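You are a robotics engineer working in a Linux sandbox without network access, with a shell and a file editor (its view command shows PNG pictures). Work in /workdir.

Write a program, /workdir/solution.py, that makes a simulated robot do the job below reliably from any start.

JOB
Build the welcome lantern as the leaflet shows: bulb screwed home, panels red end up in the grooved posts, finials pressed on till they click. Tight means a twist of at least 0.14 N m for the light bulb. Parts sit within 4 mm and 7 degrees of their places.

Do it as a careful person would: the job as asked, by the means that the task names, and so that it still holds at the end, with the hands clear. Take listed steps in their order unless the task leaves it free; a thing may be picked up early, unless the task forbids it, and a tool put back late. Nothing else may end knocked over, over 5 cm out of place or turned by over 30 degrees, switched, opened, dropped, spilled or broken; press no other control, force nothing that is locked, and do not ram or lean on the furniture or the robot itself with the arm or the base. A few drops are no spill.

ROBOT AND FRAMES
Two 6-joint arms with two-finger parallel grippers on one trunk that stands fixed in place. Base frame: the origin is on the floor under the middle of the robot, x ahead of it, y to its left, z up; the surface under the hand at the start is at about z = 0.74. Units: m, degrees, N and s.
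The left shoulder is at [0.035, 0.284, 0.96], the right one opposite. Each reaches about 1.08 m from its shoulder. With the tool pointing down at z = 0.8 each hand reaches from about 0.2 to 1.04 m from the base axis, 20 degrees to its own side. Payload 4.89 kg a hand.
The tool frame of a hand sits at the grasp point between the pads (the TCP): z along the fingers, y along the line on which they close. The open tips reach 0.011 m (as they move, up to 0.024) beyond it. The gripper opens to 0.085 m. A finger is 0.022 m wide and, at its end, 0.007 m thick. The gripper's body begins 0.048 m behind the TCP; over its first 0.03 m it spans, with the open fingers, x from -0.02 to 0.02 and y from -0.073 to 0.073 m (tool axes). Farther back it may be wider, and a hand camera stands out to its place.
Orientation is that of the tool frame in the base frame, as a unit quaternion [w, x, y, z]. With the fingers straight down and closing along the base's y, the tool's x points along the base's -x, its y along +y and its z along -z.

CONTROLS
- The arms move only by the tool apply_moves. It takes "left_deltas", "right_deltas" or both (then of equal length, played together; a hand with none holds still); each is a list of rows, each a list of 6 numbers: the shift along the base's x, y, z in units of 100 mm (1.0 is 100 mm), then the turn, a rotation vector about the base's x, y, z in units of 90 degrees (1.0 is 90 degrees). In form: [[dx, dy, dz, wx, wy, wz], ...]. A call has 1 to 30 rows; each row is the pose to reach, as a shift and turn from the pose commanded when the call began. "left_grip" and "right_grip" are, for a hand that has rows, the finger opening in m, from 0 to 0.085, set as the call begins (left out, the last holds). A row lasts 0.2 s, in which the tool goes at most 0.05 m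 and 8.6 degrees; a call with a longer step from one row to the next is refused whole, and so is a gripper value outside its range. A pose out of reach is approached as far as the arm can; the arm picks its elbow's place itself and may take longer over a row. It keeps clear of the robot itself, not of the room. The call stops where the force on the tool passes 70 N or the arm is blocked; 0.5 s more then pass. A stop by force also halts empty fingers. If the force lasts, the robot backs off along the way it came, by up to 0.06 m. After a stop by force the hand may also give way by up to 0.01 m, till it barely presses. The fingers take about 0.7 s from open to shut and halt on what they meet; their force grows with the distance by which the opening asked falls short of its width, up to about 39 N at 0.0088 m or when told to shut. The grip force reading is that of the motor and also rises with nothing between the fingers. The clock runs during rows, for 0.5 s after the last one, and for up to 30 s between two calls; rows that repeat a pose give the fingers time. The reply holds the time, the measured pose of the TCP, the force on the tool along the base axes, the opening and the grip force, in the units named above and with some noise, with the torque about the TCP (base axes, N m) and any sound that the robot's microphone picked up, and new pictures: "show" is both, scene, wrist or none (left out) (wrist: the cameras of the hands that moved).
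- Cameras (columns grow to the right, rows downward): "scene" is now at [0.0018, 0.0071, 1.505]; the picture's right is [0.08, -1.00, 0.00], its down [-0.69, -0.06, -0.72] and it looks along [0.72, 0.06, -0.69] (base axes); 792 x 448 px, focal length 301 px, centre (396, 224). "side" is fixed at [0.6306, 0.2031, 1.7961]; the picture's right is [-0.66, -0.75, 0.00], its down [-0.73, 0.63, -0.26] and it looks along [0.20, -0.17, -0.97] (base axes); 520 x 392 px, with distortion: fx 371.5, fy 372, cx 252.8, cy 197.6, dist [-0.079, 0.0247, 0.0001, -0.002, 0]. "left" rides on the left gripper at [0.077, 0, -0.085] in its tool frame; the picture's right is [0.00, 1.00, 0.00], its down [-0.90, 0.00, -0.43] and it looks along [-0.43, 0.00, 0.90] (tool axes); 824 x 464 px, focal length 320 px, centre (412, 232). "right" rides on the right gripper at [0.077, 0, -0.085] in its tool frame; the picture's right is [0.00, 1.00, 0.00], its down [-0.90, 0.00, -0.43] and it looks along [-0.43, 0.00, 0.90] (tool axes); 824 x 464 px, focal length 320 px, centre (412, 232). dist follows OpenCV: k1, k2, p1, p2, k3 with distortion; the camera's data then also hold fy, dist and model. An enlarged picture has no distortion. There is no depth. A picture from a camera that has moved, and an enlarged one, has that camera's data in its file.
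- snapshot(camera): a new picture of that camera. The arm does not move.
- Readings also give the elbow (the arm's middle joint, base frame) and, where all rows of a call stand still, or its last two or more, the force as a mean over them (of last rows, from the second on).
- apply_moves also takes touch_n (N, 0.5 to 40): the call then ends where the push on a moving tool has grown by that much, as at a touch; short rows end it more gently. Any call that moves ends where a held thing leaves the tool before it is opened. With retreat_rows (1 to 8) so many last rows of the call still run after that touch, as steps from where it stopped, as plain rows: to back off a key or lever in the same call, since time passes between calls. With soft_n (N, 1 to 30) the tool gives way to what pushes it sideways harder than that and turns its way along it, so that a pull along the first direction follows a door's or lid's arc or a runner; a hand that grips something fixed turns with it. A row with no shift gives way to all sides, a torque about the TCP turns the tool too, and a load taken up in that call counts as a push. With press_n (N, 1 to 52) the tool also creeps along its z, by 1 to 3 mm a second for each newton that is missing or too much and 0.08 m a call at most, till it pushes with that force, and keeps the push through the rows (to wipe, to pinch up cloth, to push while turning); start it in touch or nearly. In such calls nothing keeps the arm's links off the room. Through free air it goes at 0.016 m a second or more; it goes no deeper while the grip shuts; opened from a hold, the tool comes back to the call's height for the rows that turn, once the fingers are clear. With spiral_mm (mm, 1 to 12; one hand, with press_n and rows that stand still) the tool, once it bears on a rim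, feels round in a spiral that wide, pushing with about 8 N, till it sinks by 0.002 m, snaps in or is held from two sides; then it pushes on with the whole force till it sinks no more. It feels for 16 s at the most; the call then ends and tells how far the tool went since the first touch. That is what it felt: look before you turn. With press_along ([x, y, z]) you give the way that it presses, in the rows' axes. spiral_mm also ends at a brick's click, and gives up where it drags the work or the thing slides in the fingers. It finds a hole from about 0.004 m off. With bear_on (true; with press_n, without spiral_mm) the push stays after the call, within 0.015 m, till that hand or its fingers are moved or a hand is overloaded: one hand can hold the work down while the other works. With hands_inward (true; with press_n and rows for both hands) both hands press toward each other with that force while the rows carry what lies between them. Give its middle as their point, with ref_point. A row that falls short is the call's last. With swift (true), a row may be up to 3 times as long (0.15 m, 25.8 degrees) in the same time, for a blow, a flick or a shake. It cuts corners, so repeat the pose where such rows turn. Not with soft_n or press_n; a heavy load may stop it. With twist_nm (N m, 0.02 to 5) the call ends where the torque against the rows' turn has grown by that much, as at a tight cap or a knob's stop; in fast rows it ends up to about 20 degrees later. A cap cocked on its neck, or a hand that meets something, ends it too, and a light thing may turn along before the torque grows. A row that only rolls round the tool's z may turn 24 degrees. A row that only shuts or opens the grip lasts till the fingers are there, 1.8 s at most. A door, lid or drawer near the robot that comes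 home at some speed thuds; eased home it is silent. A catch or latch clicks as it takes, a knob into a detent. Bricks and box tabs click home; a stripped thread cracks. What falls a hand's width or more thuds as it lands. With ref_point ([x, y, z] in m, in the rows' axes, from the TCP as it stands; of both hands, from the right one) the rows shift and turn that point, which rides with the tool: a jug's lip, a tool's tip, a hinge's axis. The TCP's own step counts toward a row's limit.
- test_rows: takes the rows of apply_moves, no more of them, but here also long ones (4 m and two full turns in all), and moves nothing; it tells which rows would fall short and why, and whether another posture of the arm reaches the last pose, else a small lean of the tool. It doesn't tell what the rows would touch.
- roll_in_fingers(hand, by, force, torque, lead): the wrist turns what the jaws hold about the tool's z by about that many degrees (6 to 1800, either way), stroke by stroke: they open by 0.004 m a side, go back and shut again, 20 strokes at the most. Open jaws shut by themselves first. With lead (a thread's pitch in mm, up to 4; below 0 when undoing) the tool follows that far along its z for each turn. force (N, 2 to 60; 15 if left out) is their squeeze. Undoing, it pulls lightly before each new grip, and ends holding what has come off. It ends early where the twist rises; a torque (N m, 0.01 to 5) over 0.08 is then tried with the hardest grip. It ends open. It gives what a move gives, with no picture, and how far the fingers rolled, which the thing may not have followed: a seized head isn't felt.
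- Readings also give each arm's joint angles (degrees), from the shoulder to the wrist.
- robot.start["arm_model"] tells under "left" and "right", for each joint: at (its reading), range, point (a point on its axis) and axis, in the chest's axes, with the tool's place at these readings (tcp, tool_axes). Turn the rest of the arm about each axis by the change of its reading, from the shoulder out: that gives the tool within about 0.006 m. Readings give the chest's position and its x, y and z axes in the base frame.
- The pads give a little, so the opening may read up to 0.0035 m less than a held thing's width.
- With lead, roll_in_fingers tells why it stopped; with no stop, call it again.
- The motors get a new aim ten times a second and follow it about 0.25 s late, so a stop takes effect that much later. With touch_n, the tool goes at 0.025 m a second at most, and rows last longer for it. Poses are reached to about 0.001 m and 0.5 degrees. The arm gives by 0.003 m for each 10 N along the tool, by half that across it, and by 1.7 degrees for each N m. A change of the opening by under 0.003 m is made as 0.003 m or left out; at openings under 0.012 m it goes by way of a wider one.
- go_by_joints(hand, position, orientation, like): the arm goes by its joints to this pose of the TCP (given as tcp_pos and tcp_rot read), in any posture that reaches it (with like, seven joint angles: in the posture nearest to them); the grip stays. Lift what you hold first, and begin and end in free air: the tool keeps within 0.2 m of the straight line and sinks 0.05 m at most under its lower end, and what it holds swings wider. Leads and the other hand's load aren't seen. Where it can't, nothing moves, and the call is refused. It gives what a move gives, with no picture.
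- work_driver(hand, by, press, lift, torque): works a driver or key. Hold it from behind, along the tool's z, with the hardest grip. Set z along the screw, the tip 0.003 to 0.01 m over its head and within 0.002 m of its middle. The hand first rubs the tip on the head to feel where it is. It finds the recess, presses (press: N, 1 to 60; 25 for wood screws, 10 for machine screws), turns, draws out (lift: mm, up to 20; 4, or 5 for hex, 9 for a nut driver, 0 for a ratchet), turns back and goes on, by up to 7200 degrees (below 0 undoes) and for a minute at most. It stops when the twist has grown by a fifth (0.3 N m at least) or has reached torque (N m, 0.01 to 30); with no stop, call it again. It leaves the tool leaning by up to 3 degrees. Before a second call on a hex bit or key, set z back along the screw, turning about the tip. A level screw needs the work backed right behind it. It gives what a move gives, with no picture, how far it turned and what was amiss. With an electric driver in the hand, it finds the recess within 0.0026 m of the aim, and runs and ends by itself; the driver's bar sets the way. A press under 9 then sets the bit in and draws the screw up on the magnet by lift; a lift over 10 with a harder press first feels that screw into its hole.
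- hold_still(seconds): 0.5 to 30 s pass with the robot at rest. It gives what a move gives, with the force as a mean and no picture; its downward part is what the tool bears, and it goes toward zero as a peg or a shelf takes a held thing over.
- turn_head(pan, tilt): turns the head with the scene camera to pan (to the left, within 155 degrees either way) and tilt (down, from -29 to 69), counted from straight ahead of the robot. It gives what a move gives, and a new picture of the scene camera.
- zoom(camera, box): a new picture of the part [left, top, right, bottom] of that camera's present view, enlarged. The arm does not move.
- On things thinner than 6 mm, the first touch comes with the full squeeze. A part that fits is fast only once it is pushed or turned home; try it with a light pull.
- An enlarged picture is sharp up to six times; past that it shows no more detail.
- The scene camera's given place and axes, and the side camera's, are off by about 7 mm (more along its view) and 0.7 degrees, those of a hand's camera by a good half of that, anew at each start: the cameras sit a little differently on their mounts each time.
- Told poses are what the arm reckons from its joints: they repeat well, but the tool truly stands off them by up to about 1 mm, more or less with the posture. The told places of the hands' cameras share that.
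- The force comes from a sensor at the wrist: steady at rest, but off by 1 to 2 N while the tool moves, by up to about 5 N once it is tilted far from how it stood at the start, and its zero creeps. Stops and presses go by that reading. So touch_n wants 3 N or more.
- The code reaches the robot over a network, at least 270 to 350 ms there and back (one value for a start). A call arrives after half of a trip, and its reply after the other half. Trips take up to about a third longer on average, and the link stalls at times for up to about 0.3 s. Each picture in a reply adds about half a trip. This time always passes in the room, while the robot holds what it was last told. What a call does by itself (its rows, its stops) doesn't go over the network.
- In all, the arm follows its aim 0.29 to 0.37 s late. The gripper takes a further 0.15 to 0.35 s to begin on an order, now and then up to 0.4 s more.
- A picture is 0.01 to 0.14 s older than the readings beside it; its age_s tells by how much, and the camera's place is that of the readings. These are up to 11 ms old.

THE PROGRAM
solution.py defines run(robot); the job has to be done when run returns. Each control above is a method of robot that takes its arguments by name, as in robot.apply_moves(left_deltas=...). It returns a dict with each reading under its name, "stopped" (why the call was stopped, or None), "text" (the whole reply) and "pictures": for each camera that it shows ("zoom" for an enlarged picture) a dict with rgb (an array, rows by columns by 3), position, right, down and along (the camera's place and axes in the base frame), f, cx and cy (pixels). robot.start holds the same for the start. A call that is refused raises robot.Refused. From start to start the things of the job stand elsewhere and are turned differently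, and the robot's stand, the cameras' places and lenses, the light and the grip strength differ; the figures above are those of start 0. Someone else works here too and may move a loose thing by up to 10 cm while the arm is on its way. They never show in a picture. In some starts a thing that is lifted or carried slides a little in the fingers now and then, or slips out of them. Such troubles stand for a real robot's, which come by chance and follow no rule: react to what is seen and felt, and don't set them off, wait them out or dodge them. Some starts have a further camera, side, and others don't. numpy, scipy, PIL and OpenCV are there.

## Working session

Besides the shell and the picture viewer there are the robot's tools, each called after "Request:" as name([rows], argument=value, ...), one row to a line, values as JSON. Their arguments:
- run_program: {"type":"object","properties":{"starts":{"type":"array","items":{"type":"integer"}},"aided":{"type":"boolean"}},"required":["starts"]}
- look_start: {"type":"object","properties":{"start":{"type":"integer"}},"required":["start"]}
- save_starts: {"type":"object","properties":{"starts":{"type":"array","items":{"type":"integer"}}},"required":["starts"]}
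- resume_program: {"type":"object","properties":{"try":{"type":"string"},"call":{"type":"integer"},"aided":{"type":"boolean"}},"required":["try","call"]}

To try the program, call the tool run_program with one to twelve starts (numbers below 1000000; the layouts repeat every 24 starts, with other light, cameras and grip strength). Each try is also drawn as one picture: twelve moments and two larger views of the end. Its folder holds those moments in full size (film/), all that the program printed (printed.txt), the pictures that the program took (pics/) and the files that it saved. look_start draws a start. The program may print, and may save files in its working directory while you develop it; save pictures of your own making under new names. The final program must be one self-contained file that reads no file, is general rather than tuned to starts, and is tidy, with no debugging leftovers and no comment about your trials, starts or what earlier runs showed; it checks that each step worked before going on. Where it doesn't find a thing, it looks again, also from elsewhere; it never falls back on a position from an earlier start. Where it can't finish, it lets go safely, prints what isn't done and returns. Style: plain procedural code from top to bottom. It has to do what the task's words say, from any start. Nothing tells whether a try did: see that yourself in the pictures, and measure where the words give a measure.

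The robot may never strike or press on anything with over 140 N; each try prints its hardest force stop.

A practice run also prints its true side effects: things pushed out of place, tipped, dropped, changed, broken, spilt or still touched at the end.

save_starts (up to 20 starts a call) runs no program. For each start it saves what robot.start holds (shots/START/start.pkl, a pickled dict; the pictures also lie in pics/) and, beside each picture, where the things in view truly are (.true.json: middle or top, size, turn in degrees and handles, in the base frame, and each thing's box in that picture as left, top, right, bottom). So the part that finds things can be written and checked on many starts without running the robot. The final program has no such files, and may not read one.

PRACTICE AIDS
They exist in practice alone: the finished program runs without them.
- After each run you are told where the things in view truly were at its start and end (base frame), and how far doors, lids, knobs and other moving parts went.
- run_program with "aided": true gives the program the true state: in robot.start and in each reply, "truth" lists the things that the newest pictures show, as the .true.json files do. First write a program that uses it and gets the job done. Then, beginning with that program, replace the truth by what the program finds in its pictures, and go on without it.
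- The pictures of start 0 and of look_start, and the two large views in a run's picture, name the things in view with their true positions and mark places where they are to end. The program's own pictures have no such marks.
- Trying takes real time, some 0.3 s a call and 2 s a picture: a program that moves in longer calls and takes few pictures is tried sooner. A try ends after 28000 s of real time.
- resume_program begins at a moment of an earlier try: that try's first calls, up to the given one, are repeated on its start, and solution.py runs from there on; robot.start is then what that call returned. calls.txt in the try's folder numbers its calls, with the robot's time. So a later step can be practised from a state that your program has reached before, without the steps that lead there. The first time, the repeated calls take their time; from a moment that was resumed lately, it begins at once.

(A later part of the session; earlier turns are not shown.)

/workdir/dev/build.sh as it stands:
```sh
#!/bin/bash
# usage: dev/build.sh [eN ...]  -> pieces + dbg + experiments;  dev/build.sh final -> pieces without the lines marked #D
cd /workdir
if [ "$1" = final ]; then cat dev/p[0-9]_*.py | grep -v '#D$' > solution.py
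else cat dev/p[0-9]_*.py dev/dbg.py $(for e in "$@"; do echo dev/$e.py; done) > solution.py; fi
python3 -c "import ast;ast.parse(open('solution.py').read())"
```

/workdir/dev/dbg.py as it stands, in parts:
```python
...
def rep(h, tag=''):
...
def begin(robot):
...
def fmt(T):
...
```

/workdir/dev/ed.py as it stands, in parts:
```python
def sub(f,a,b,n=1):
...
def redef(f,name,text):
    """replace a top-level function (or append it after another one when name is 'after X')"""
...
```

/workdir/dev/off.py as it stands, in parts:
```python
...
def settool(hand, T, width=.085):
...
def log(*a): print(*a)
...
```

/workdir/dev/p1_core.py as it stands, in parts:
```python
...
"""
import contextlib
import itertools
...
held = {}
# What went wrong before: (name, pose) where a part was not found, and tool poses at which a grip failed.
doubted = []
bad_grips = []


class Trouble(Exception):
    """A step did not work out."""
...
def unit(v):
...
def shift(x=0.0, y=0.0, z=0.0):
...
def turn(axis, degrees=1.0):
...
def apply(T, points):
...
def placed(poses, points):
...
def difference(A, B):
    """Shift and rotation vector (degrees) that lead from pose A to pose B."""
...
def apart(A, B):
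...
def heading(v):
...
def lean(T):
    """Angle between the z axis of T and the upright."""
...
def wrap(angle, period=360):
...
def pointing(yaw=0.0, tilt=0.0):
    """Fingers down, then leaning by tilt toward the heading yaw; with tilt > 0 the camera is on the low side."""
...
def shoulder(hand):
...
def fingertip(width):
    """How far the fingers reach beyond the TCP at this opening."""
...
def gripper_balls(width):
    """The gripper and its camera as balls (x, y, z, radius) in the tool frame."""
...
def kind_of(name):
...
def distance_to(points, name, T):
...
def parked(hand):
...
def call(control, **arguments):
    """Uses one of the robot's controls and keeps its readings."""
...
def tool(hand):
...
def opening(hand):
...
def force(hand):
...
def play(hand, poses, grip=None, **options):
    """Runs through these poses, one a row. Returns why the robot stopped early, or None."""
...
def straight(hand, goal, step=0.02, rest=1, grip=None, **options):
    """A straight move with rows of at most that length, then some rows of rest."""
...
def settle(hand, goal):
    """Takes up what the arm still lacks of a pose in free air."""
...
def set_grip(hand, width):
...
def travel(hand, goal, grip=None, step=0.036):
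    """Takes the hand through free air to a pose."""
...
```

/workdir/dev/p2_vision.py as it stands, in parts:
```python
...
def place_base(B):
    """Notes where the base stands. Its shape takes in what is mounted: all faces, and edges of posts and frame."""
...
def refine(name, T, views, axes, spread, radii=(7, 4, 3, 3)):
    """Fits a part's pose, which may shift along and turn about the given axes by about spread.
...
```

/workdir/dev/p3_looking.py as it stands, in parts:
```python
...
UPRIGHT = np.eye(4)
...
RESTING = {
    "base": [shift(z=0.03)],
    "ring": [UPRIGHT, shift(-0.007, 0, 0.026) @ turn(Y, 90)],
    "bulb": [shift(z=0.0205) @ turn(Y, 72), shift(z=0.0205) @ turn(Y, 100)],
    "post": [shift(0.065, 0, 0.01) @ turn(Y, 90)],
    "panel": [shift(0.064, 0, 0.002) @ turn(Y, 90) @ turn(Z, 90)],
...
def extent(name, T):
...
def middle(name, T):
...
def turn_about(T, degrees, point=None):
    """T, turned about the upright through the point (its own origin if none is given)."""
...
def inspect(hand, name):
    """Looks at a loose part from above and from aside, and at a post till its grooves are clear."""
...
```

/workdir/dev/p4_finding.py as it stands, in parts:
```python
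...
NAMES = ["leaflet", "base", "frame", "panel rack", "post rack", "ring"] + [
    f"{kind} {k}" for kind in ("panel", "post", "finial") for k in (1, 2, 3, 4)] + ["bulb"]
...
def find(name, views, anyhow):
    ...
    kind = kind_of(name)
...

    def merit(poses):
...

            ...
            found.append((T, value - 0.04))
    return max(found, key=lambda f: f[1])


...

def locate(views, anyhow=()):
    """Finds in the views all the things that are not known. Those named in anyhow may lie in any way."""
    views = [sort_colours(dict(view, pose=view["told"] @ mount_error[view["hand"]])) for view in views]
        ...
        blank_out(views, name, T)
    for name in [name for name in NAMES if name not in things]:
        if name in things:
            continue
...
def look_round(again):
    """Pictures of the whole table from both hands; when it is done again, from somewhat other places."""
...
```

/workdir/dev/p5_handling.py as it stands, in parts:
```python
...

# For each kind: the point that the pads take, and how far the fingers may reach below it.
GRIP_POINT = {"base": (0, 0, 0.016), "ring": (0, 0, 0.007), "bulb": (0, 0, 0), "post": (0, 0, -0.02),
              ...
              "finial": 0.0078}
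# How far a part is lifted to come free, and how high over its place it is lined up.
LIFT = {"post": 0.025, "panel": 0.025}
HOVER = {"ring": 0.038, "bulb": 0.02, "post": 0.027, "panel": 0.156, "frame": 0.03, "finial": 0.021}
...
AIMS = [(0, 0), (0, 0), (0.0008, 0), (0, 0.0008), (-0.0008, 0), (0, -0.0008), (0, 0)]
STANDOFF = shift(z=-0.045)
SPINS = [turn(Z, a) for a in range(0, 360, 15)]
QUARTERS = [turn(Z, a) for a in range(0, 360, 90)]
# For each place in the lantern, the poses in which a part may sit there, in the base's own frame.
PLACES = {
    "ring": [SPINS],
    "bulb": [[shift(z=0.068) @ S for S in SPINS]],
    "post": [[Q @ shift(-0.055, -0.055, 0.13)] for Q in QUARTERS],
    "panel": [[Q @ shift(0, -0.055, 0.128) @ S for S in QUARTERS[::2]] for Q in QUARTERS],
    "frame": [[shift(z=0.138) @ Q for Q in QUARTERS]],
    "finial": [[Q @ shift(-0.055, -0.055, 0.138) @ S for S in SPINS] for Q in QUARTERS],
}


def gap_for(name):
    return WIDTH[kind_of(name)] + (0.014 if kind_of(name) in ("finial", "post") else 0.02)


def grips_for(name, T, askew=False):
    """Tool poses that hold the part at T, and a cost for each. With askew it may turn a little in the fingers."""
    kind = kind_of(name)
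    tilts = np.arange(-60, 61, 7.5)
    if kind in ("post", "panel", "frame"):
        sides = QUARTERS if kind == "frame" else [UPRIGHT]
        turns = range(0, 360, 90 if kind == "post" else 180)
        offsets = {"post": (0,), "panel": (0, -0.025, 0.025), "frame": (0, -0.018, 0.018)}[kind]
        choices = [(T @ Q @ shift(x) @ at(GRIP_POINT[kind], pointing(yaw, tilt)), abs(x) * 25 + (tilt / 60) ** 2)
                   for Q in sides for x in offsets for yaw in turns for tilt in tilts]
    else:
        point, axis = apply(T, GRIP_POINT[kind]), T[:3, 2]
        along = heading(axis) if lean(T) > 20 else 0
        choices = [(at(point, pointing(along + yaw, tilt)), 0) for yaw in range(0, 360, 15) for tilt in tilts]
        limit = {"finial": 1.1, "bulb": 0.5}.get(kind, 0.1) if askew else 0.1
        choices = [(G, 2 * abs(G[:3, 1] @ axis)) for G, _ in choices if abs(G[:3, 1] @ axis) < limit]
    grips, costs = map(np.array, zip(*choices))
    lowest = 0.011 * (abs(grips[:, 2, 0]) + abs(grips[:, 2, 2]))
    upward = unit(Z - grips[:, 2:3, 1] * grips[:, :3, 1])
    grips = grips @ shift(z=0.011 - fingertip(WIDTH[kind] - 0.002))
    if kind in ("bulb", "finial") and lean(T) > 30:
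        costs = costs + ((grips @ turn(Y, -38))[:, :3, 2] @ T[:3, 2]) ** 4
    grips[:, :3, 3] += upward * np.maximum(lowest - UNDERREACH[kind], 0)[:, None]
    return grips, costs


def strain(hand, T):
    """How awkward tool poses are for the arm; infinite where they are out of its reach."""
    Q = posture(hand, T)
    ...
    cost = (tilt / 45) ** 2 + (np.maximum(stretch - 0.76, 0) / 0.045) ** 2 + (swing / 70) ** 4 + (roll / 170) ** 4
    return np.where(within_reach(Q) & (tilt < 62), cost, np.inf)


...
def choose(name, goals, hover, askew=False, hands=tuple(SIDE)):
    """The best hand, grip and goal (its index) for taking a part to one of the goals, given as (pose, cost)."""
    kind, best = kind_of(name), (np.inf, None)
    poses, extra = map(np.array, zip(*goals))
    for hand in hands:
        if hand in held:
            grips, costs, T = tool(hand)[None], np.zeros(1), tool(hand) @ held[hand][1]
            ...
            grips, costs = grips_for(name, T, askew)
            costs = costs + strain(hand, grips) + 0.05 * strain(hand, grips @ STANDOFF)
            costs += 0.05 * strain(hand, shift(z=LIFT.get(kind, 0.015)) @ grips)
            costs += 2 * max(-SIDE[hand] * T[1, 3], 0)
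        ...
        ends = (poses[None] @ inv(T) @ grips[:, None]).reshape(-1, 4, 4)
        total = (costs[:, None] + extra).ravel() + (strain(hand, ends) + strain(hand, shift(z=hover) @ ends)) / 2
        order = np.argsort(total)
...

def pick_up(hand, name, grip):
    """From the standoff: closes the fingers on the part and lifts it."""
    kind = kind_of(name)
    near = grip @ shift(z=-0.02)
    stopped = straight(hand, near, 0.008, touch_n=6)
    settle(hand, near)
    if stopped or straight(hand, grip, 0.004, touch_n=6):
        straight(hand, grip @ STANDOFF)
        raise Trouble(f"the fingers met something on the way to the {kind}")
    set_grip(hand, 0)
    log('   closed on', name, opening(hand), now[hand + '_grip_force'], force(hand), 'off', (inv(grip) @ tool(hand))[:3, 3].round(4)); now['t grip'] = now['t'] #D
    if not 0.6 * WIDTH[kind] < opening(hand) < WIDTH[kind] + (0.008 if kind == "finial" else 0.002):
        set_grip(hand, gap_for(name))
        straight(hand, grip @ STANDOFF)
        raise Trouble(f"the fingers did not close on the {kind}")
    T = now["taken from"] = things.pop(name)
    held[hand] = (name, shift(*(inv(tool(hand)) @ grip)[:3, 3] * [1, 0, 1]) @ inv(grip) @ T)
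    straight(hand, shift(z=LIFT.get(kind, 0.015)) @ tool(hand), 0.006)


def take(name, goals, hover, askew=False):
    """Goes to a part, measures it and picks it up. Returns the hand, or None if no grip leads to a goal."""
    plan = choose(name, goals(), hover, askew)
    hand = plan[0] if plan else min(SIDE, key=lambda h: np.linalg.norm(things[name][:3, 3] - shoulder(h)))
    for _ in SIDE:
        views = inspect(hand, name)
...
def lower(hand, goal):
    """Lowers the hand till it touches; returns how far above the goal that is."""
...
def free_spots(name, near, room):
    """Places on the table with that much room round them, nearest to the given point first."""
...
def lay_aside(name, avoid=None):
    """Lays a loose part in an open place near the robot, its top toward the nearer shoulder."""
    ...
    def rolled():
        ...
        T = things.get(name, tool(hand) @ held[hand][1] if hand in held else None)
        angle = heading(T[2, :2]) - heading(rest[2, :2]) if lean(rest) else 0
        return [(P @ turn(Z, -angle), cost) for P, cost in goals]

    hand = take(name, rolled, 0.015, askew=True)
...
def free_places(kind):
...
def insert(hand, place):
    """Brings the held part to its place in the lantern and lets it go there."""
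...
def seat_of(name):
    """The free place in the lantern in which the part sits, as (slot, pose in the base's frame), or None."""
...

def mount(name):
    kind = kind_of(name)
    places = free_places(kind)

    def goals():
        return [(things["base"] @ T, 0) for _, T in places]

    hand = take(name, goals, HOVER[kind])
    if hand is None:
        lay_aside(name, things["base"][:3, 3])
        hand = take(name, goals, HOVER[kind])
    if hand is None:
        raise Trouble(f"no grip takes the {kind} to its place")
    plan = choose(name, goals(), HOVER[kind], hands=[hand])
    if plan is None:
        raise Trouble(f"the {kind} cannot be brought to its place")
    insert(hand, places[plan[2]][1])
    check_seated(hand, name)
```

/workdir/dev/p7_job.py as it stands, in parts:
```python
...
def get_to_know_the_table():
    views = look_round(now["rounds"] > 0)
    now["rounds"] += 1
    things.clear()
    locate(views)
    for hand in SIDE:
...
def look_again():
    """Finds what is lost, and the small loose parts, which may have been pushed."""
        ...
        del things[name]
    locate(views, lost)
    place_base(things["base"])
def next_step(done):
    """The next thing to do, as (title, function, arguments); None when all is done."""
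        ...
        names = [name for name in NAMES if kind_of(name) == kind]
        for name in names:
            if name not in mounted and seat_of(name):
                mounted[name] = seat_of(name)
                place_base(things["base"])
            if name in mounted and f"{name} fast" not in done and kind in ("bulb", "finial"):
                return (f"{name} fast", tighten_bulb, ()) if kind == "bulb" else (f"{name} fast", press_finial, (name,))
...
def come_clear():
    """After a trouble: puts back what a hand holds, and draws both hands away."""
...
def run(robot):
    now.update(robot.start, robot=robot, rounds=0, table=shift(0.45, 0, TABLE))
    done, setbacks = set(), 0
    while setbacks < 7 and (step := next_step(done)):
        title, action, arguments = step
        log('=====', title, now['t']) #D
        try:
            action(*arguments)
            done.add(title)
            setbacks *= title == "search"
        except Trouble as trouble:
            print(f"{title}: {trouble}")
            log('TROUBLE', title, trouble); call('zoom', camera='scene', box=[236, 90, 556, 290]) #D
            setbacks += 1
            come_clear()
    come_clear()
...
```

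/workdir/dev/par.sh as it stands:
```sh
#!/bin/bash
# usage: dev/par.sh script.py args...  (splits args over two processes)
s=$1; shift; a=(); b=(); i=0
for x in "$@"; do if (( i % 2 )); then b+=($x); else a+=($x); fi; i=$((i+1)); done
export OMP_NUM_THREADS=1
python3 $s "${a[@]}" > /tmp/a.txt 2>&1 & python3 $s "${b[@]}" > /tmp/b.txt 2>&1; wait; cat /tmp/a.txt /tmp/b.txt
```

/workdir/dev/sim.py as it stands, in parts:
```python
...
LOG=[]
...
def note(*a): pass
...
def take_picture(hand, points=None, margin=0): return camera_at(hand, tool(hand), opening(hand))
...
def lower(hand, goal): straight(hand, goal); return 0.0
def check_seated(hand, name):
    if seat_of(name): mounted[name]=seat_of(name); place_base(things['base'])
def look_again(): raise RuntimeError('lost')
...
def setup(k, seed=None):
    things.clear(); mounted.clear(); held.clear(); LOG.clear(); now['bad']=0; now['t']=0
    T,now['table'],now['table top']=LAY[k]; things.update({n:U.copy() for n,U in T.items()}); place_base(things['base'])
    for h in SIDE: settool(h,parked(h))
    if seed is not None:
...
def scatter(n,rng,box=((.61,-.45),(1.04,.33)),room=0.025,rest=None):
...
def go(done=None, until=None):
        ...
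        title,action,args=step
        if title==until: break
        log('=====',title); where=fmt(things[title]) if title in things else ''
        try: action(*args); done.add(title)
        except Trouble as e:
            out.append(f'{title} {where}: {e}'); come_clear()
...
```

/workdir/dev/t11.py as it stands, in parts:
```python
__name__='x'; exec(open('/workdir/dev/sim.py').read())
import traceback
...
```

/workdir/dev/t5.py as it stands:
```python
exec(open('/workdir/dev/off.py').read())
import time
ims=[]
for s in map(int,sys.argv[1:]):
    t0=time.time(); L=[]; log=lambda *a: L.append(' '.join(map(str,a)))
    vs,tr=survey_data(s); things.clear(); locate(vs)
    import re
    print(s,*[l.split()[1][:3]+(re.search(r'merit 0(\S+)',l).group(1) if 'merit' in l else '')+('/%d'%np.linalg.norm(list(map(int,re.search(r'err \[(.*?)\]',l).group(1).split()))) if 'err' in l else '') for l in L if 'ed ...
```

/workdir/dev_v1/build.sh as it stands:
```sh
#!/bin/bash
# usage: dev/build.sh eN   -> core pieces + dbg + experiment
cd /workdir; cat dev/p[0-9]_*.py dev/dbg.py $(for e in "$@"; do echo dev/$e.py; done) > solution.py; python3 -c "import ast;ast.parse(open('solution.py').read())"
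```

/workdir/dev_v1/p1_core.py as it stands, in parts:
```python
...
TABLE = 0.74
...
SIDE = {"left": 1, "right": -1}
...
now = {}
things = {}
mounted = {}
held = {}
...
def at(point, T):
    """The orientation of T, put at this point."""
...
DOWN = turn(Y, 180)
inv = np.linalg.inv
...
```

```bash
cd /workdir; export OMP_NUM_THREADS=1; python3 - <<'E'
exec(open('dev/ed.py').read())
s=open('dev/p5_handling.py').read()
a=s.index('# For each kind: the point'); b=s.index('# How far a part is lifted')
s=s[:a]+'''STANDOFF = shift(z=-0.045)
SPINS = [turn(Z, a) for a in range(0, 360, 15)]
QUARTERS = [turn(Z, a) for a in range(0, 360, 90)]
# Round parts: the point that the pads take. Others: all such points, as poses with z toward the hand, and their costs.
GRIP_POINT = {"base": (0, 0, 0.016), "ring": (0, 0, 0.007), "bulb": (0, 0, 0), "finial": (0, 0, 0.016)}
HOLDS = {
    "post": [(shift(z=-depth) @ Q, 25 * (depth - 0.02)) for depth in (0.02, 0.045, 0.07, 0.1) for Q in QUARTERS],
    "panel": [(shift(z=-0.064) @ turn(Y, a) @ shift(x, 0, half - 0.012) @ Q, 25 * abs(x))
              for a, half in ((0, 0.064), (90, 0.049), (180, 0.064), (270, 0.049))
              for x in (0, -0.025, 0.025) for Q in QUARTERS[::2]],
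    "frame": [(R @ shift(x, -0.0585, -0.004) @ Q, 25 * abs(x))
              for R in QUARTERS for x in (0, -0.018, 0.018) for Q in QUARTERS[::2]],
}
# How far the fingers may reach below the point that they take, and how far the tool may lean.
UNDERREACH = {"base": 0.012, "ring": 0.005, "bulb": 0.013, "post": 0.008, "panel": 0.012, "frame": 0.0032,
              "finial": 0.0078}
STEEPEST = {"post": 92, "panel": 98}
'''+s[b:]
s=s.replace('''STANDOFF = shift(z=-0.045)
SPINS = [turn(Z, a) for a in range(0, 360, 15)]
QUARTERS = [turn(Z, a) for a in range(0, 360, 90)]
# For each place''','# For each place')
open('dev/p5_handling.py','w').write(s)
redef('p5','grips_for','''
def grips_for(name, T, askew=False):
    """Tool poses that hold the part at T, and a cost for each. With askew it may turn a little in the fingers."""
    kind = kind_of(name)
    tilts = np.arange(-120, 121, 7.5) if kind == "post" else np.arange(-60, 61, 7.5)
    if kind in HOLDS:
        choices = [(T @ H @ pointing(0, tilt), cost + min(tilt / 60, 1, key=abs) ** 2) for H, cost in HOLDS[kind] for tilt in tilts]
    else:
        point, axis = apply(T, GRIP_POINT[kind]), T[:3, 2]
        along = heading(axis) if lean(T) > 20 else 0
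        choices = [at(point, pointing(along + yaw, tilt)) for yaw in range(0, 360, 15) for tilt in tilts]
        limit = {"finial": 1.1, "bulb": 0.5}.get(kind, 0.1) if askew else 0.1
        choices = [(G, 2 * abs(G[:3, 1] @ axis)) for G in choices if abs(G[:3, 1] @ axis) < limit]
    grips, costs = map(np.array, zip(*choices))
    lowest = 0.011 * (abs(grips[:, 2, 0]) + abs(grips[:, 2, 2]))
    raised = np.maximum(lowest - np.minimum(UNDERREACH[kind], grips[:, 2, 3] - TABLE - 0.003), 0)
    grips[:, :3, 3] += raised[:, None] * unit(Z - grips[:, 2:3, 1] * grips[:, :3, 1])
    grips = grips @ shift(z=0.011 - fingertip(WIDTH[kind] - 0.002))
    if kind in ("bulb", "finial") and lean(T) > 30:
        costs = costs + ((grips @ turn(Y, -38))[:, :3, 2] @ T[:3, 2]) ** 4
    for G in bad_grips:
        alike = (np.linalg.norm(grips[:, :3, 3] - G[:3, 3], axis=1) < 0.012) & (grips[:, :3, 2] @ G[:3, 2] > 0.98)
        costs = costs + 1.5 * (alike & (abs(grips[:, :3, 1] @ G[:3, 1]) > 0.9))
    body = gripper_balls(gap_for(name))
    body = body[body[:, 2] < -0.04]
    clear = (distance_to(placed(grips, body[:, :3]), name, T) - body[:, 3]).min(1) > 0.002
    return grips[clear], costs[clear]
''')
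sub('p5','def strain(hand, T):','def strain(hand, T, steepest=62):')
sub('p5','(tilt < 62), cost','(tilt < steepest), cost')
sub('p5','''    poses, extra = map(np.array, zip(*goals))
    for hand in hands:''','''    poses, extra = map(np.array, zip(*goals))
    steepest = STEEPEST.get(kind, 62)
    for hand in hands:''')
sub('p5','''            costs = costs + strain(hand, grips) + 0.05 * strain(hand, grips @ STANDOFF)
            costs += 0.05 * strain(hand, shift(z=LIFT.get(kind, 0.015)) @ grips)''','''            costs = costs + sum(weight * strain(hand, poses, steepest) for weight, poses in (
                (1, grips), (0.05, grips @ STANDOFF), (0.05, shift(z=LIFT.get(kind, 0.015)) @ grips)))''')
sub('p5','''(strain(hand, ends) + strain(hand, shift(z=hover) @ ends)) / 2''','''sum(strain(hand, shift(z=z) @ ends, steepest) for z in (0, hover)) / 2''')
redef('p5','pick_up','''
def pick_up(hand, name, grip):
    """From the standoff: closes the fingers on the part and lifts it."""
    kind = kind_of(name)
    near = grip @ shift(z=-0.02)
    touched = straight(hand, near, 0.008, touch_n=6)
    if not touched:
        settle(hand, near)
        touched = straight(hand, grip, 0.004, touch_n=6)
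    if touched: log('   touched', (inv(grip) @ tool(hand))[:3, 3].round(4), force(hand)) #D
    if touched and apart(tool(hand), grip)[0] < 0.0035:
        touched = straight(hand, shift(z=0.0015) @ tool(hand))
    if not touched:
        set_grip(hand, 0)
    log('   closed on', name, opening(hand), now[hand + '_grip_force'], force(hand), 'off', (inv(grip) @ tool(hand))[:3, 3].round(4)); now['t grip'] = now['t'] #D
    if touched or not 0.6 * WIDTH[kind] < opening(hand) < WIDTH[kind] + (0.008 if kind == "finial" else 0.002):
        bad_grips.append(grip)
        set_grip(hand, gap_for(name))
        straight(hand, grip @ STANDOFF)
        raise Trouble(f"the fingers did not close on the {kind}")
    T = now["taken from"] = things.pop(name)
    held[hand] = (name, shift(*(inv(tool(hand)) @ grip)[:3, 3] * [1, 0, 1]) @ inv(grip) @ T)
    straight(hand, shift(z=LIFT.get(kind, 0.015)) @ tool(hand), 0.006)
''')
sub('p5','''    straight(hand, grip @ STANDOFF)
    pick_up(hand, name, grip)
    return hand''','''    distance, angle = apart(grip, plan[1])
    if distance > 0.012 or angle > 15:
        raise Trouble(f"the {kind_of(name)} has moved")
    straight(hand, grip @ STANDOFF)
    pick_up(hand, name, grip)
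    return hand''')
sub('p5','''        angle = heading(T[2, :2]) - heading(rest[2, :2]) if lean(rest) else 0
''','''        angle = heading(T[2, :2]) - heading(rest[2, :2]) if lean(rest) else 0
        angle -= wrap(angle, 90) * (kind == "post")
''')
E
python3 - <<'E'
exec(open('/workdir/dev/off.py').read())
for k,T in (('post',shift(.8,.2,.892)),('post',shift(.8,.2,.74)@RESTING['post'][0]),('panel',shift(.8,.2,.873)),('frame',shift(.8,.2,.762)),('ring',shift(.8,.2,.74)),('bulb',shift(.8,.2,.74)@RESTING['bulb'][0]),('finial',shift(.8,.2,.74)@RESTING['finial'][0]),('base',shift(.8,.2,.77))):
    g,c=grips_for(k,T); print(k,len(g),c.min(), fmt(g[c.argmin()]@DOWN))
E
```

```text
post 468 0.0 (0.800 0.200 0.888) yaw 0 lean 0>180
post 460 0.0 (0.858 0.200 0.754) yaw 0 lean 90>0
panel 408 0.0 (0.800 0.200 0.874) yaw 0 lean 0>180
frame 408 0.0 (0.800 0.142 0.778) yaw 0 lean 0>180
ring 408 0.0 (0.809 0.200 0.763) yaw 0 lean 60>0
bulb 34 3.620080653241216e-06 (0.805 0.200 0.773) yaw 0 lean 23>0
finial 34 9.27729304095336e-08 (0.794 0.200 0.768) yaw 180 lean 45>180
base 404 0.0 (0.811 0.200 0.795) yaw 0 lean 60>0
```

```bash
cd /workdir; export OMP_NUM_THREADS=1; python3 - <<'E'
exec(open('dev/ed.py').read())
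sub('p5','cost + min(tilt / 60, 1, key=abs) ** 2) for H, cost in HOLDS[kind] for tilt in tilts]','cost + min(abs(tilt) / 60, 1) ** 2)\n                   for H, cost in HOLDS[kind] for tilt in tilts]')
redef('p5','check_seated','''
def check_standing(hand, name):
    """Looks whether a part is where it was let go."""
    points = extent(name, things[name])
    views = [take_picture(h, points) for h in SIDE if h == hand or apart(tool(h), parked(h))[0] > 0.02]
    for view in views:
        del view["around"][name]
    fits = [refine(name, things[name], [view], UPRIGHT, (0.001, 0.001, 0.0005, 1, 1, 1), (10, 6, 3, 3)) for view in views]
    for view, fit in zip(views, fits): note('seated ' + name, view['hand'], view, [(name, fit[0])], fit[1]) #D
    T, share = max(fits, key=lambda fit: fit[1])
    if share < 0.5 or apart(T, things[name])[0] > 0.004:
        del things[name]
        raise Trouble(f"the {kind_of(name)} does not sit in its place")


def note_if_seated(name):
    """Counts the part as mounted if it sits in a free place of the lantern."""
    seat = seat_of(name)
    if seat:
        mounted[name] = seat
        place_base(things["base"])
    return bool(seat)
''')
redef('p5','mount','''
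def mount(name):
    """Puts a part into the lantern. Where no grip leads there, it is first put where it can be taken better."""
    kind = kind_of(name)
    if seat_of(name):
        inspect(nearer_hand(name), name)
        if note_if_seated(name):
            return
    places = [(T, 0) for _, T in free_places(kind)]
    if kind == "post" and lean(things[name]) > 15:
        places += [(T @ Q, 3) for T, _ in places for Q in QUARTERS[1:]]

    def goals():
        return [(things["base"] @ T, cost) for T, cost in places]

    hand = take(name, goals, HOVER[kind])
    if hand is None:
        return lay_aside(name, things["base"][:3, 3])
    plan = choose(name, goals(), HOVER[kind], hands=[hand])
    if plan is None:
        raise Trouble(f"the {kind} cannot be brought to its place")
    insert(hand, places[plan[2]][0])
    check_standing(hand, name)
    note_if_seated(name)
''')
sub('p5','''def take(name, goals, hover, askew=False):''','''def nearer_hand(name):
    return min(SIDE, key=lambda hand: np.linalg.norm(things[name][:3, 3] - shoulder(hand)))


def take(name, goals, hover, askew=False):''')
sub('p5','min(SIDE, key=lambda h: np.linalg.norm(things[name][:3, 3] - shoulder(h)))\n    for','nearer_hand(name)\n    for')
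sub('p7','''        for name in names:
            if name not in mounted and seat_of(name):
                mounted[name] = seat_of(name)
                place_base(things["base"])
            if name in mounted''','''        for name in names:
            if name in mounted''')
sub('p7','''        for name in names:
            if name not in mounted:
                return name, mount, (name,)''','''        loose = [name for name in names if name not in mounted]
        if loose:
            name = min(loose, key=lambda name: (not seat_of(name), tries[name] // 2))
            return name, mount, (name,)''')
sub('p7','''    done, setbacks = set(), 0
    while setbacks < 7 and (step := next_step(done)):
        title, action, arguments = step
        log('=====', title, now['t']) #D
        try:
            action(*arguments)
            done.add(title)
            setbacks *= title == "search"
        except''','''    done = set()
    while (step := next_step(done)) and tries[step[0]] < (25 if step[0] == "search" else 10):
        title, action, arguments = step
        tries[title] += 1
        log('=====', title, now['t']) #D
        try:
            action(*arguments)
            done.add(title)
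        except''')
sub('p7','''            setbacks += 1
''','')
sub('p7','''    views = look_round(now["rounds"] > 0)
    now["rounds"] += 1
    things.clear()
    locate(views)''','''    views = look_round(tries["survey"] > 1)
    things.clear()
    locate(views, NAMES[:5])''')
sub('p7','''    things.clear()
    locate(views)
    if''','''    things.clear()
    locate(views, NAMES)
    if''')
sub('p7','locate(views, lost)','locate(views, NAMES, lost)')
sub('p7','robot=robot, rounds=0,','robot=robot,')
sub('p4','''def locate(views, anyhow=()):
    """Finds in the views all the things that are not known.''','''def locate(views, names, anyhow=()):
    """Finds in the views those of the named things that are not known.''')
sub('p4','''    for name in [name for name in NAMES if name not in things]:
        if name in things:''','''    for name in names:
        if name in things:''')
sub('p1','''doubted = []
bad_grips = []''','''doubted = []
bad_grips = []
tries = collections.Counter()''')
sub('p1','import contextlib','import collections\nimport contextlib')
sub('p1','''# What went wrong before: (name, pose) where a part was not found, and tool poses at which a grip failed.''','''# What went before: (name, pose) where a part was not found, tool poses at which a grip failed, and steps tried.''')
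sub('p4','''    return max(found, key=lambda f: f[1])
''','''    wrong = [middle(kind, U) for other, U in doubted if kind_of(other) == kind]
    return max(found, key=lambda f: f[1] - 0.05 * sum(np.linalg.norm(middle(kind, f[0]) - p) < 0.006 for p in wrong))
''')
sub('dev/sim.py','''def check_seated(hand, name):
    if seat_of(name): mounted[name]=seat_of(name); place_base(things['base'])''','def check_standing(hand, name): pass')
sub('dev/sim.py','''things.clear(); mounted.clear();''','''tries.clear(); bad_grips.clear(); things.clear(); mounted.clear();''')
sub('dev/sim.py','''        if title==until: break
''','''        if title==until: break
        tries[title]+=1
        if tries[title]>5: out.append(title+' loops'); break
''')
sub('dev/t5.py','locate(vs)','locate(vs,NAMES)')
E
cat > dev/t13.py <<'E'
# planning only: a post lies somewhere on the table
exec(open('/workdir/dev/sim.py').read().split("if __name__")[0])
for a in sys.argv[1:]:
    k=int(a); setup(k%12); go(until='post 4' if k%2 else 'post 1'); nm='post 4' if k%2 else 'post 1'
    save=(dict(things),dict(mounted)); rng=np.random.default_rng(k)
    for i in range(6):
        things.clear(); things.update(save[0]); mounted.clear(); mounted.update(save[1]); place_base(things['base']); tries.clear(); LOG.clear(); held.clear()
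        for h in SIDE: settool(h,parked(h))
        scatter(nm,rng,((.58,-.3),(1.0,.45)),0.004,RESTING['post'][0]@turn(Z,90*rng.integers(4))); where=fmt(things[nm]); t0=time.time(); out=[]
        for _ in range(4):
            if nm in mounted: break
            try: mount(nm)
            except Trouble as e: out.append(str(e)); come_clear(); break
        print(k,where,'ok' if nm in mounted else out,[ 'aside' if 'set down' in l else l.split('lean')[1].split()[0] for l in LOG if 'set down' in l or '  grip' in l],'%.0fs'%(time.time()-t0),flush=True)
E
timeout 560 dev/par.sh dev/t13.py 0 1 2 3 4 5
```

```text
0 (0.758 -0.263 0.750) yaw -84 lean 90>6 ok ['23>6'] 1s
0 (0.946 0.082 0.750) yaw 128 lean 90>-23 ok ['0>112', '0>-139'] 2s
0 (0.803 0.205 0.750) yaw -132 lean 90>138 ok ['52>138'] 1s
0 (0.973 0.376 0.750) yaw 157 lean 90>-113 ok ['15>-113'] 2s
0 (0.912 0.040 0.750) yaw -41 lean 90>49 ok ['0>168', '0>-96'] 3s
0 (0.859 0.154 0.750) yaw -97 lean 90>112 ok ['45>112'] 1s
2 (0.857 0.307 0.750) yaw -22 lean 90>68 ok ['23>68'] 1s
2 (0.818 -0.031 0.750) yaw -42 lean 90>-132 ok ['38>-132'] 2s
2 (0.892 0.054 0.750) yaw -23 lean 90>67 ok ['23>67'] 1s
2 (0.964 -0.091 0.750) yaw -117 lean 90>-27 ok ['0>92'] 2s
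2 (0.839 0.096 0.750) yaw -50 lean 90>-50 ok ['15>-50'] 1s
2 (0.905 0.013 0.750) yaw -21 lean 90>-111 ok ['30>-111'] 2s
4 (0.852 0.464 0.750) yaw -180 lean 90>29 ok ['23>29'] 1s
4 (0.856 -0.079 0.750) yaw -161 lean 90>-71 ok ['45>-71'] 1s
4 (0.920 -0.208 0.750) yaw 10 lean 90>-141 ok ['23>-141'] 0s
4 (0.843 0.351 0.750) yaw -120 lean 90>-120 ok ['45>-120'] 1s
4 (0.993 0.027 0.750) yaw 81 lean 90>81 ['the post is out of reach'] [] 0s
4 (0.947 -0.078 0.750) yaw -94 lean 90>-94 ok ['37>-94'] 1s
1 (0.816 0.123 0.750) yaw 100 lean 90>10 ok ['8>10', 'aside', '52>166'] 3s
1 (0.865 0.161 0.750) yaw -90 lean 90>119 ok ['0>145', 'aside', '52>-179'] 2s
1 (0.830 -0.084 0.750) yaw -95 lean 90>175 ok ['30>175', '0>-84'] 4s
1 (0.842 -0.037 0.750) yaw -32 lean 90>58 ok ['0>119', 'aside', '68>-173'] 2s
1 (0.700 -0.290 0.750) yaw 38 lean 90>-52 ok ['67>-52'] 1s
1 (0.655 -0.346 0.750) yaw 142 lean 90>-128 ok ['67>-128'] 1s
3 (0.767 -0.310 0.750) yaw -100 lean 90>-10 ok ['0>109', 'aside', '45>-156', '0>64'] 3s
3 (0.835 -0.011 0.750) yaw -82 lean 90>-82 ok ['23>-82', '0>118'] 2s
3 (0.932 0.016 0.750) yaw 123 lean 90>33 ok ['15>-147', 'aside', '52>-180'] 2s
3 (0.841 -0.141 0.750) yaw -93 lean 90>-93 ok ['0>-66', 'aside', '45>-171', '0>93'] 4s
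3 (0.872 0.004 0.750) yaw -97 lean 90>173 ok ['23>173', '0>84'] 1s
3 (0.836 0.453 0.750) yaw -135 lean 90>74 ok ['52>74', '0>86'] 2s
5 (0.921 -0.311 0.750) yaw 36 lean 90>-115 ok ['45>-115'] 2s
5 (0.929 -0.349 0.750) yaw 165 lean 90>-105 ok ['52>-105', '0>170'] 2s
5 (0.851 0.078 0.750) yaw 92 lean 90>-178 ok ['0>-117', 'aside', '52>-174', '0>-90'] 3s
5 (0.724 0.221 0.750) yaw 39 lean 90>39 ok ['0>65', 'aside', '52>-174', '0>-87'] 3s
5 (0.965 0.380 0.750) yaw -99 lean 90>-99 ok ['15>-99', 'aside', '52>-174', '0>-87'] 3s
5 (0.875 -0.020 0.750) yaw -10 lean 90>-161 ok ['23>-161', 'aside', '60>-179'] 3s
```

```bash
cd /workdir; cat >> dev/dbg.py <<'E'
def save_state(tag, done=()):
    pickle.dump(dict(things=things, mounted=mounted, held=held, mount_error=mount_error, done=set(done), t=now['t'],
                     now={k: now[k] for k in ('table', 'table top', 'turn', 'taken from', 't grip') if k in now}), open(f'state_{tag}.pkl', 'wb'))
def load_state(robot, path):
    begin(robot); s = pickle.load(open(path, 'rb'))
    for k in ('things', 'mounted', 'held', 'mount_error'): globals()[k].update(s[k])
    now.update(s['now']); place_base(things['base']); return s['done']
def true_pose(kind):
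    return [(np.round(t['centre'], 4).tolist(), t['yaw'], t['tilt']) for t in now.get('truth', []) if t['name'].endswith(kind)]
E
cat > dev/e13.py <<'E'
def run(robot):
    now.update(robot.start, robot=robot, table=shift(0.45, 0, TABLE))
    get_to_know_the_table()
    name = 'panel 1'
    side = np.sign(things[name][1, 3])
    spot = free_spots(name, np.array([0.72, 0.3 * side]), 0.1)[0]
    log('spot', spot)
    P = shift(*spot) @ shift(z=0.17) @ turn(Z, 40) @ turn(X, 20)
    hand = take(name, lambda: [(P, 0)], 0.05)
    travel(hand, P @ inv(held[hand][1]))
    held.pop(hand); set_grip(hand, 0.06)
    look_again()
    inspect(hand, name)
    save_state('flat')
    call('hold_still', seconds=0.5)
    log('ready', now['t'])
    for d, a in (((-0.03, 0), 0), ((0, 0), 60), ((0.02, 0.02), -40)):
        T = things[name]; c = middle(name, T)
        G = min((at(c + (0.002 + fingertip(0.079)) * Z, pointing(heading(T[:3, 2]) + k)) for k in (0, 180)), key=lambda G: strain(hand, G)[0])
        travel(hand, shift(z=0.02) @ G, 0.079)
        left = lower(hand, G); rep(hand, 'touch %.4f' % left)
        play(hand, [tool(hand)] * 4, press_n=8); rep(hand, 'pressed')
        S = tool(hand); n = 10
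        poses = [turn_about(shift(d[0] * k / n, d[1] * k / n) @ S, a * k / n) for k in range(1, n + 1)]
        log(play(hand, poses + poses[-1:], press_n=8)); rep(hand, 'dragged')
        want = things[name] = at((tool(hand) @ inv(S) @ T)[:3, 3] * [1, 1, 0] + T[2, 3] * Z, tool(hand) @ inv(S) @ T)
        straight(hand, shift(z=0.03) @ tool(hand))
        log('want', fmt(want), middle(name, want))
        try:
            inspect(hand, name)
        except Trouble:
            log('lost', true_pose('panel')); look_again(); inspect(hand, name)
        log('slip', difference(want, things[name]))
E
dev/build.sh e13
```

```text
(no output)
```

Request:
run_program(starts=[1,2,3], aided=true)

```text
start 1: the program ran to its end; ended at 378 s after 119 calls; force stops 0; side effects: none; picture: runs/020_start1/film.png
truly, at the start (base frame, m): lantern base middle [0.868, 0.059, 0.768], turned -9.0 degrees; brass ring middle [0.676, 0.111, 0.747], turned 85.0 degrees; grooved post middle [0.952, 0.393, 0.828], turned -114.0 degrees; silk panel middle [0.894, -0.173, 0.809], turned 9.0 degrees; grooved post middle [0.932, 0.347, 0.828], turned -24.0 degrees; silk panel middle [0.902, -0.222, 0.809], turned 9.0 degrees; grooved post middle [0.911, 0.301, 0.828], turned -114.0 degrees; silk panel middle [0.909, -0.272, 0.809], turned 9.0 degrees; grooved post middle [0.891, 0.256, 0.828], turned 66.0 degrees; silk panel middle [0.916, -0.316, 0.809], turned 9.0 degrees; top frame middle [0.713, 0.256, 0.758], turned -84.0 degrees; light bulb middle [0.718, -0.02, 0.756], turned -147.0 degrees; brass finial middle [0.758, -0.218, 0.749], turned -74.0 degrees; brass finial middle [0.612, -0.099, 0.749], turned 18.0 degrees; brass finial middle [0.616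, -0.236, 0.752], turned -110.0 degrees; brass finial middle [0.778, -0.279, 0.749], turned 76.0 degrees
truly, at the end (base frame, m): lantern base middle [0.868, 0.059, 0.768], turned -9.0 degrees; brass ring middle [0.676, 0.111, 0.747], turned 85.0 degrees; grooved post middle [0.952, 0.393, 0.828], turned -114.0 degrees; silk panel middle [0.636, -0.374, 0.742], turned 68.0 degrees; grooved post middle [0.932, 0.347, 0.828], turned -24.0 degrees; silk panel middle [0.902, -0.222, 0.809], turned 9.0 degrees; grooved post middle [0.911, 0.301, 0.828], turned -114.0 degrees; silk panel middle [0.909, -0.272, 0.809], turned 9.0 degrees; grooved post middle [0.891, 0.256, 0.828], turned 66.0 degrees; silk panel middle [0.916, -0.316, 0.809], turned 9.0 degrees; top frame middle [0.713, 0.256, 0.758], turned -84.0 degrees; light bulb middle [0.718, -0.02, 0.756], turned -147.0 degrees; brass finial middle [0.758, -0.218, 0.749], turned -74.0 degrees; brass finial middle [0.612, -0.099, 0.749], turned 18.0 degrees; brass finial middle [0.616, -0.236, 0.752], turned -110.0 degrees; brass finial middle [0.778, -0.279, 0.749], turned 76.0 degrees

start 2: the program ran to its end; ended at 318 s after 103 calls; force stops 0; side effects: none; picture: runs/020_start2/film.png
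truly, at the start (base frame, m): lantern base middle [0.849, 0.062, 0.768], turned -171.0 degrees; brass ring middle [0.825, 0.29, 0.747], turned 91.0 degrees; grooved post middle [0.926, 0.452, 0.828], turned -93.0 degrees; silk panel middle [0.853, -0.148, 0.809], turned 1.0 degrees; grooved post middle [0.923, 0.402, 0.828], turned -3.0 degrees; silk panel middle [0.855, -0.198, 0.809], turned 1.0 degrees; grooved post middle [0.921, 0.352, 0.828], turned -93.0 degrees; silk panel middle [0.856, -0.248, 0.809], turned 1.0 degrees; grooved post middle [0.918, 0.302, 0.828], turned 87.0 degrees; silk panel middle [0.857, -0.293, 0.809], turned 1.0 degrees; top frame middle [0.703, 0.362, 0.758], turned -87.0 degrees; light bulb middle [0.755, 0.238, 0.756], turned 44.0 degrees; brass finial middle [0.789, -0.076, 0.749], turned 0.0 degrees; brass finial middle [0.97, -0.059, 0.749], turned 3.0 degrees; brass finial middle [0.667, -0.207, 0.752], turned -73.0 degrees; brass finial middle [0.752, -0.222, 0.749], turned 58.0 degrees
truly, at the end (base frame, m): lantern base middle [0.849, 0.062, 0.768], turned -171.0 degrees; brass ring middle [0.825, 0.29, 0.747], turned 91.0 degrees; grooved post middle [0.926, 0.452, 0.828], turned -93.0 degrees; silk panel middle [0.708, -0.33, 0.742], turned -113.0 degrees; grooved post middle [0.923, 0.402, 0.828], turned -3.0 degrees; silk panel middle [0.855, -0.198, 0.809], turned 1.0 degrees; grooved post middle [0.921, 0.352, 0.828], turned -93.0 degrees; silk panel middle [0.856, -0.248, 0.809], turned 1.0 degrees; grooved post middle [0.918, 0.302, 0.828], turned 87.0 degrees; silk panel middle [0.857, -0.293, 0.809], turned 1.0 degrees; top frame middle [0.703, 0.362, 0.758], turned -87.0 degrees; light bulb middle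 [0.755, 0.238, 0.756], turned 44.0 degrees; brass finial middle [0.789, -0.076, 0.749], turned 0.0 degrees; brass finial middle [0.97, -0.059, 0.749], turned 3.0 degrees; brass finial middle [0.667, -0.207, 0.752], turned -73.0 degrees; brass finial middle [0.752, -0.222, 0.749], turned 58.0 degrees

start 3: the program ran to its end; ended at 316 s after 102 calls; force stops 0; side effects: none; picture: runs/020_start3/film.png
truly, at the start (base frame, m): lantern base middle [0.839, 0.019, 0.768], turned 170.0 degrees; brass ring middle [0.706, -0.079, 0.747], turned -104.0 degrees; grooved post middle [0.878, 0.36, 0.828], turned -87.0 degrees; silk panel middle [0.93, -0.25, 0.809], turned 8.0 degrees; grooved post middle [0.881, 0.31, 0.828], turned 3.0 degrees; silk panel middle [0.937, -0.299, 0.809], turned 8.0 degrees; grooved post middle [0.884, 0.26, 0.828], turned -87.0 degrees; silk panel middle [0.944, -0.349, 0.809], turned 8.0 degrees; grooved post middle [0.886, 0.211, 0.828], turned 93.0 degrees; silk panel middle [0.95, -0.393, 0.809], turned 8.0 degrees; top frame middle [0.724, 0.235, 0.758], turned -104.0 degrees; light bulb middle [0.966, 0.157, 0.756], turned -159.0 degrees; brass finial middle [0.868, -0.123, 0.749], turned 61.0 degrees; brass finial middle [0.998, -0.129, 0.749], turned 3.0 degrees; brass finial middle [0.696, -0.213, 0.752], turned -90.0 degrees; brass finial middle [0.67, -0.395, 0.749], turned -37.0 degrees
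truly, at the end (base frame, m): lantern base middle [0.839, 0.019, 0.768], turned 170.0 degrees; brass ring middle [0.706, -0.079, 0.747], turned -104.0 degrees; grooved post middle [0.878, 0.36, 0.828], turned -87.0 degrees; silk panel middle [0.784, -0.266, 0.742], turned -115.0 degrees; grooved post middle [0.881, 0.31, 0.828], turned 3.0 degrees; silk panel middle [0.937, -0.3, 0.809], turned 8.0 degrees; grooved post middle [0.884, 0.26, 0.828], turned -87.0 degrees; silk panel middle [0.944, -0.349, 0.809], turned 8.0 degrees; grooved post middle [0.886, 0.211, 0.828], turned 93.0 degrees; silk panel middle [0.95, -0.393, 0.809], turned 8.0 degrees; top frame middle [0.724, 0.235, 0.758], turned -104.0 degrees; light bulb middle [0.966, 0.157, 0.756], turned -159.0 degrees; brass finial middle [0.868, -0.123, 0.749], turned 61.0 degrees; brass finial middle [0.998, -0.129, 0.749], turned 3.0 degrees; brass finial middle [0.696, -0.213, 0.752], turned -90.0 degrees; brass finial middle [0.67, -0.395, 0.749], turned -37.0 degrees
```

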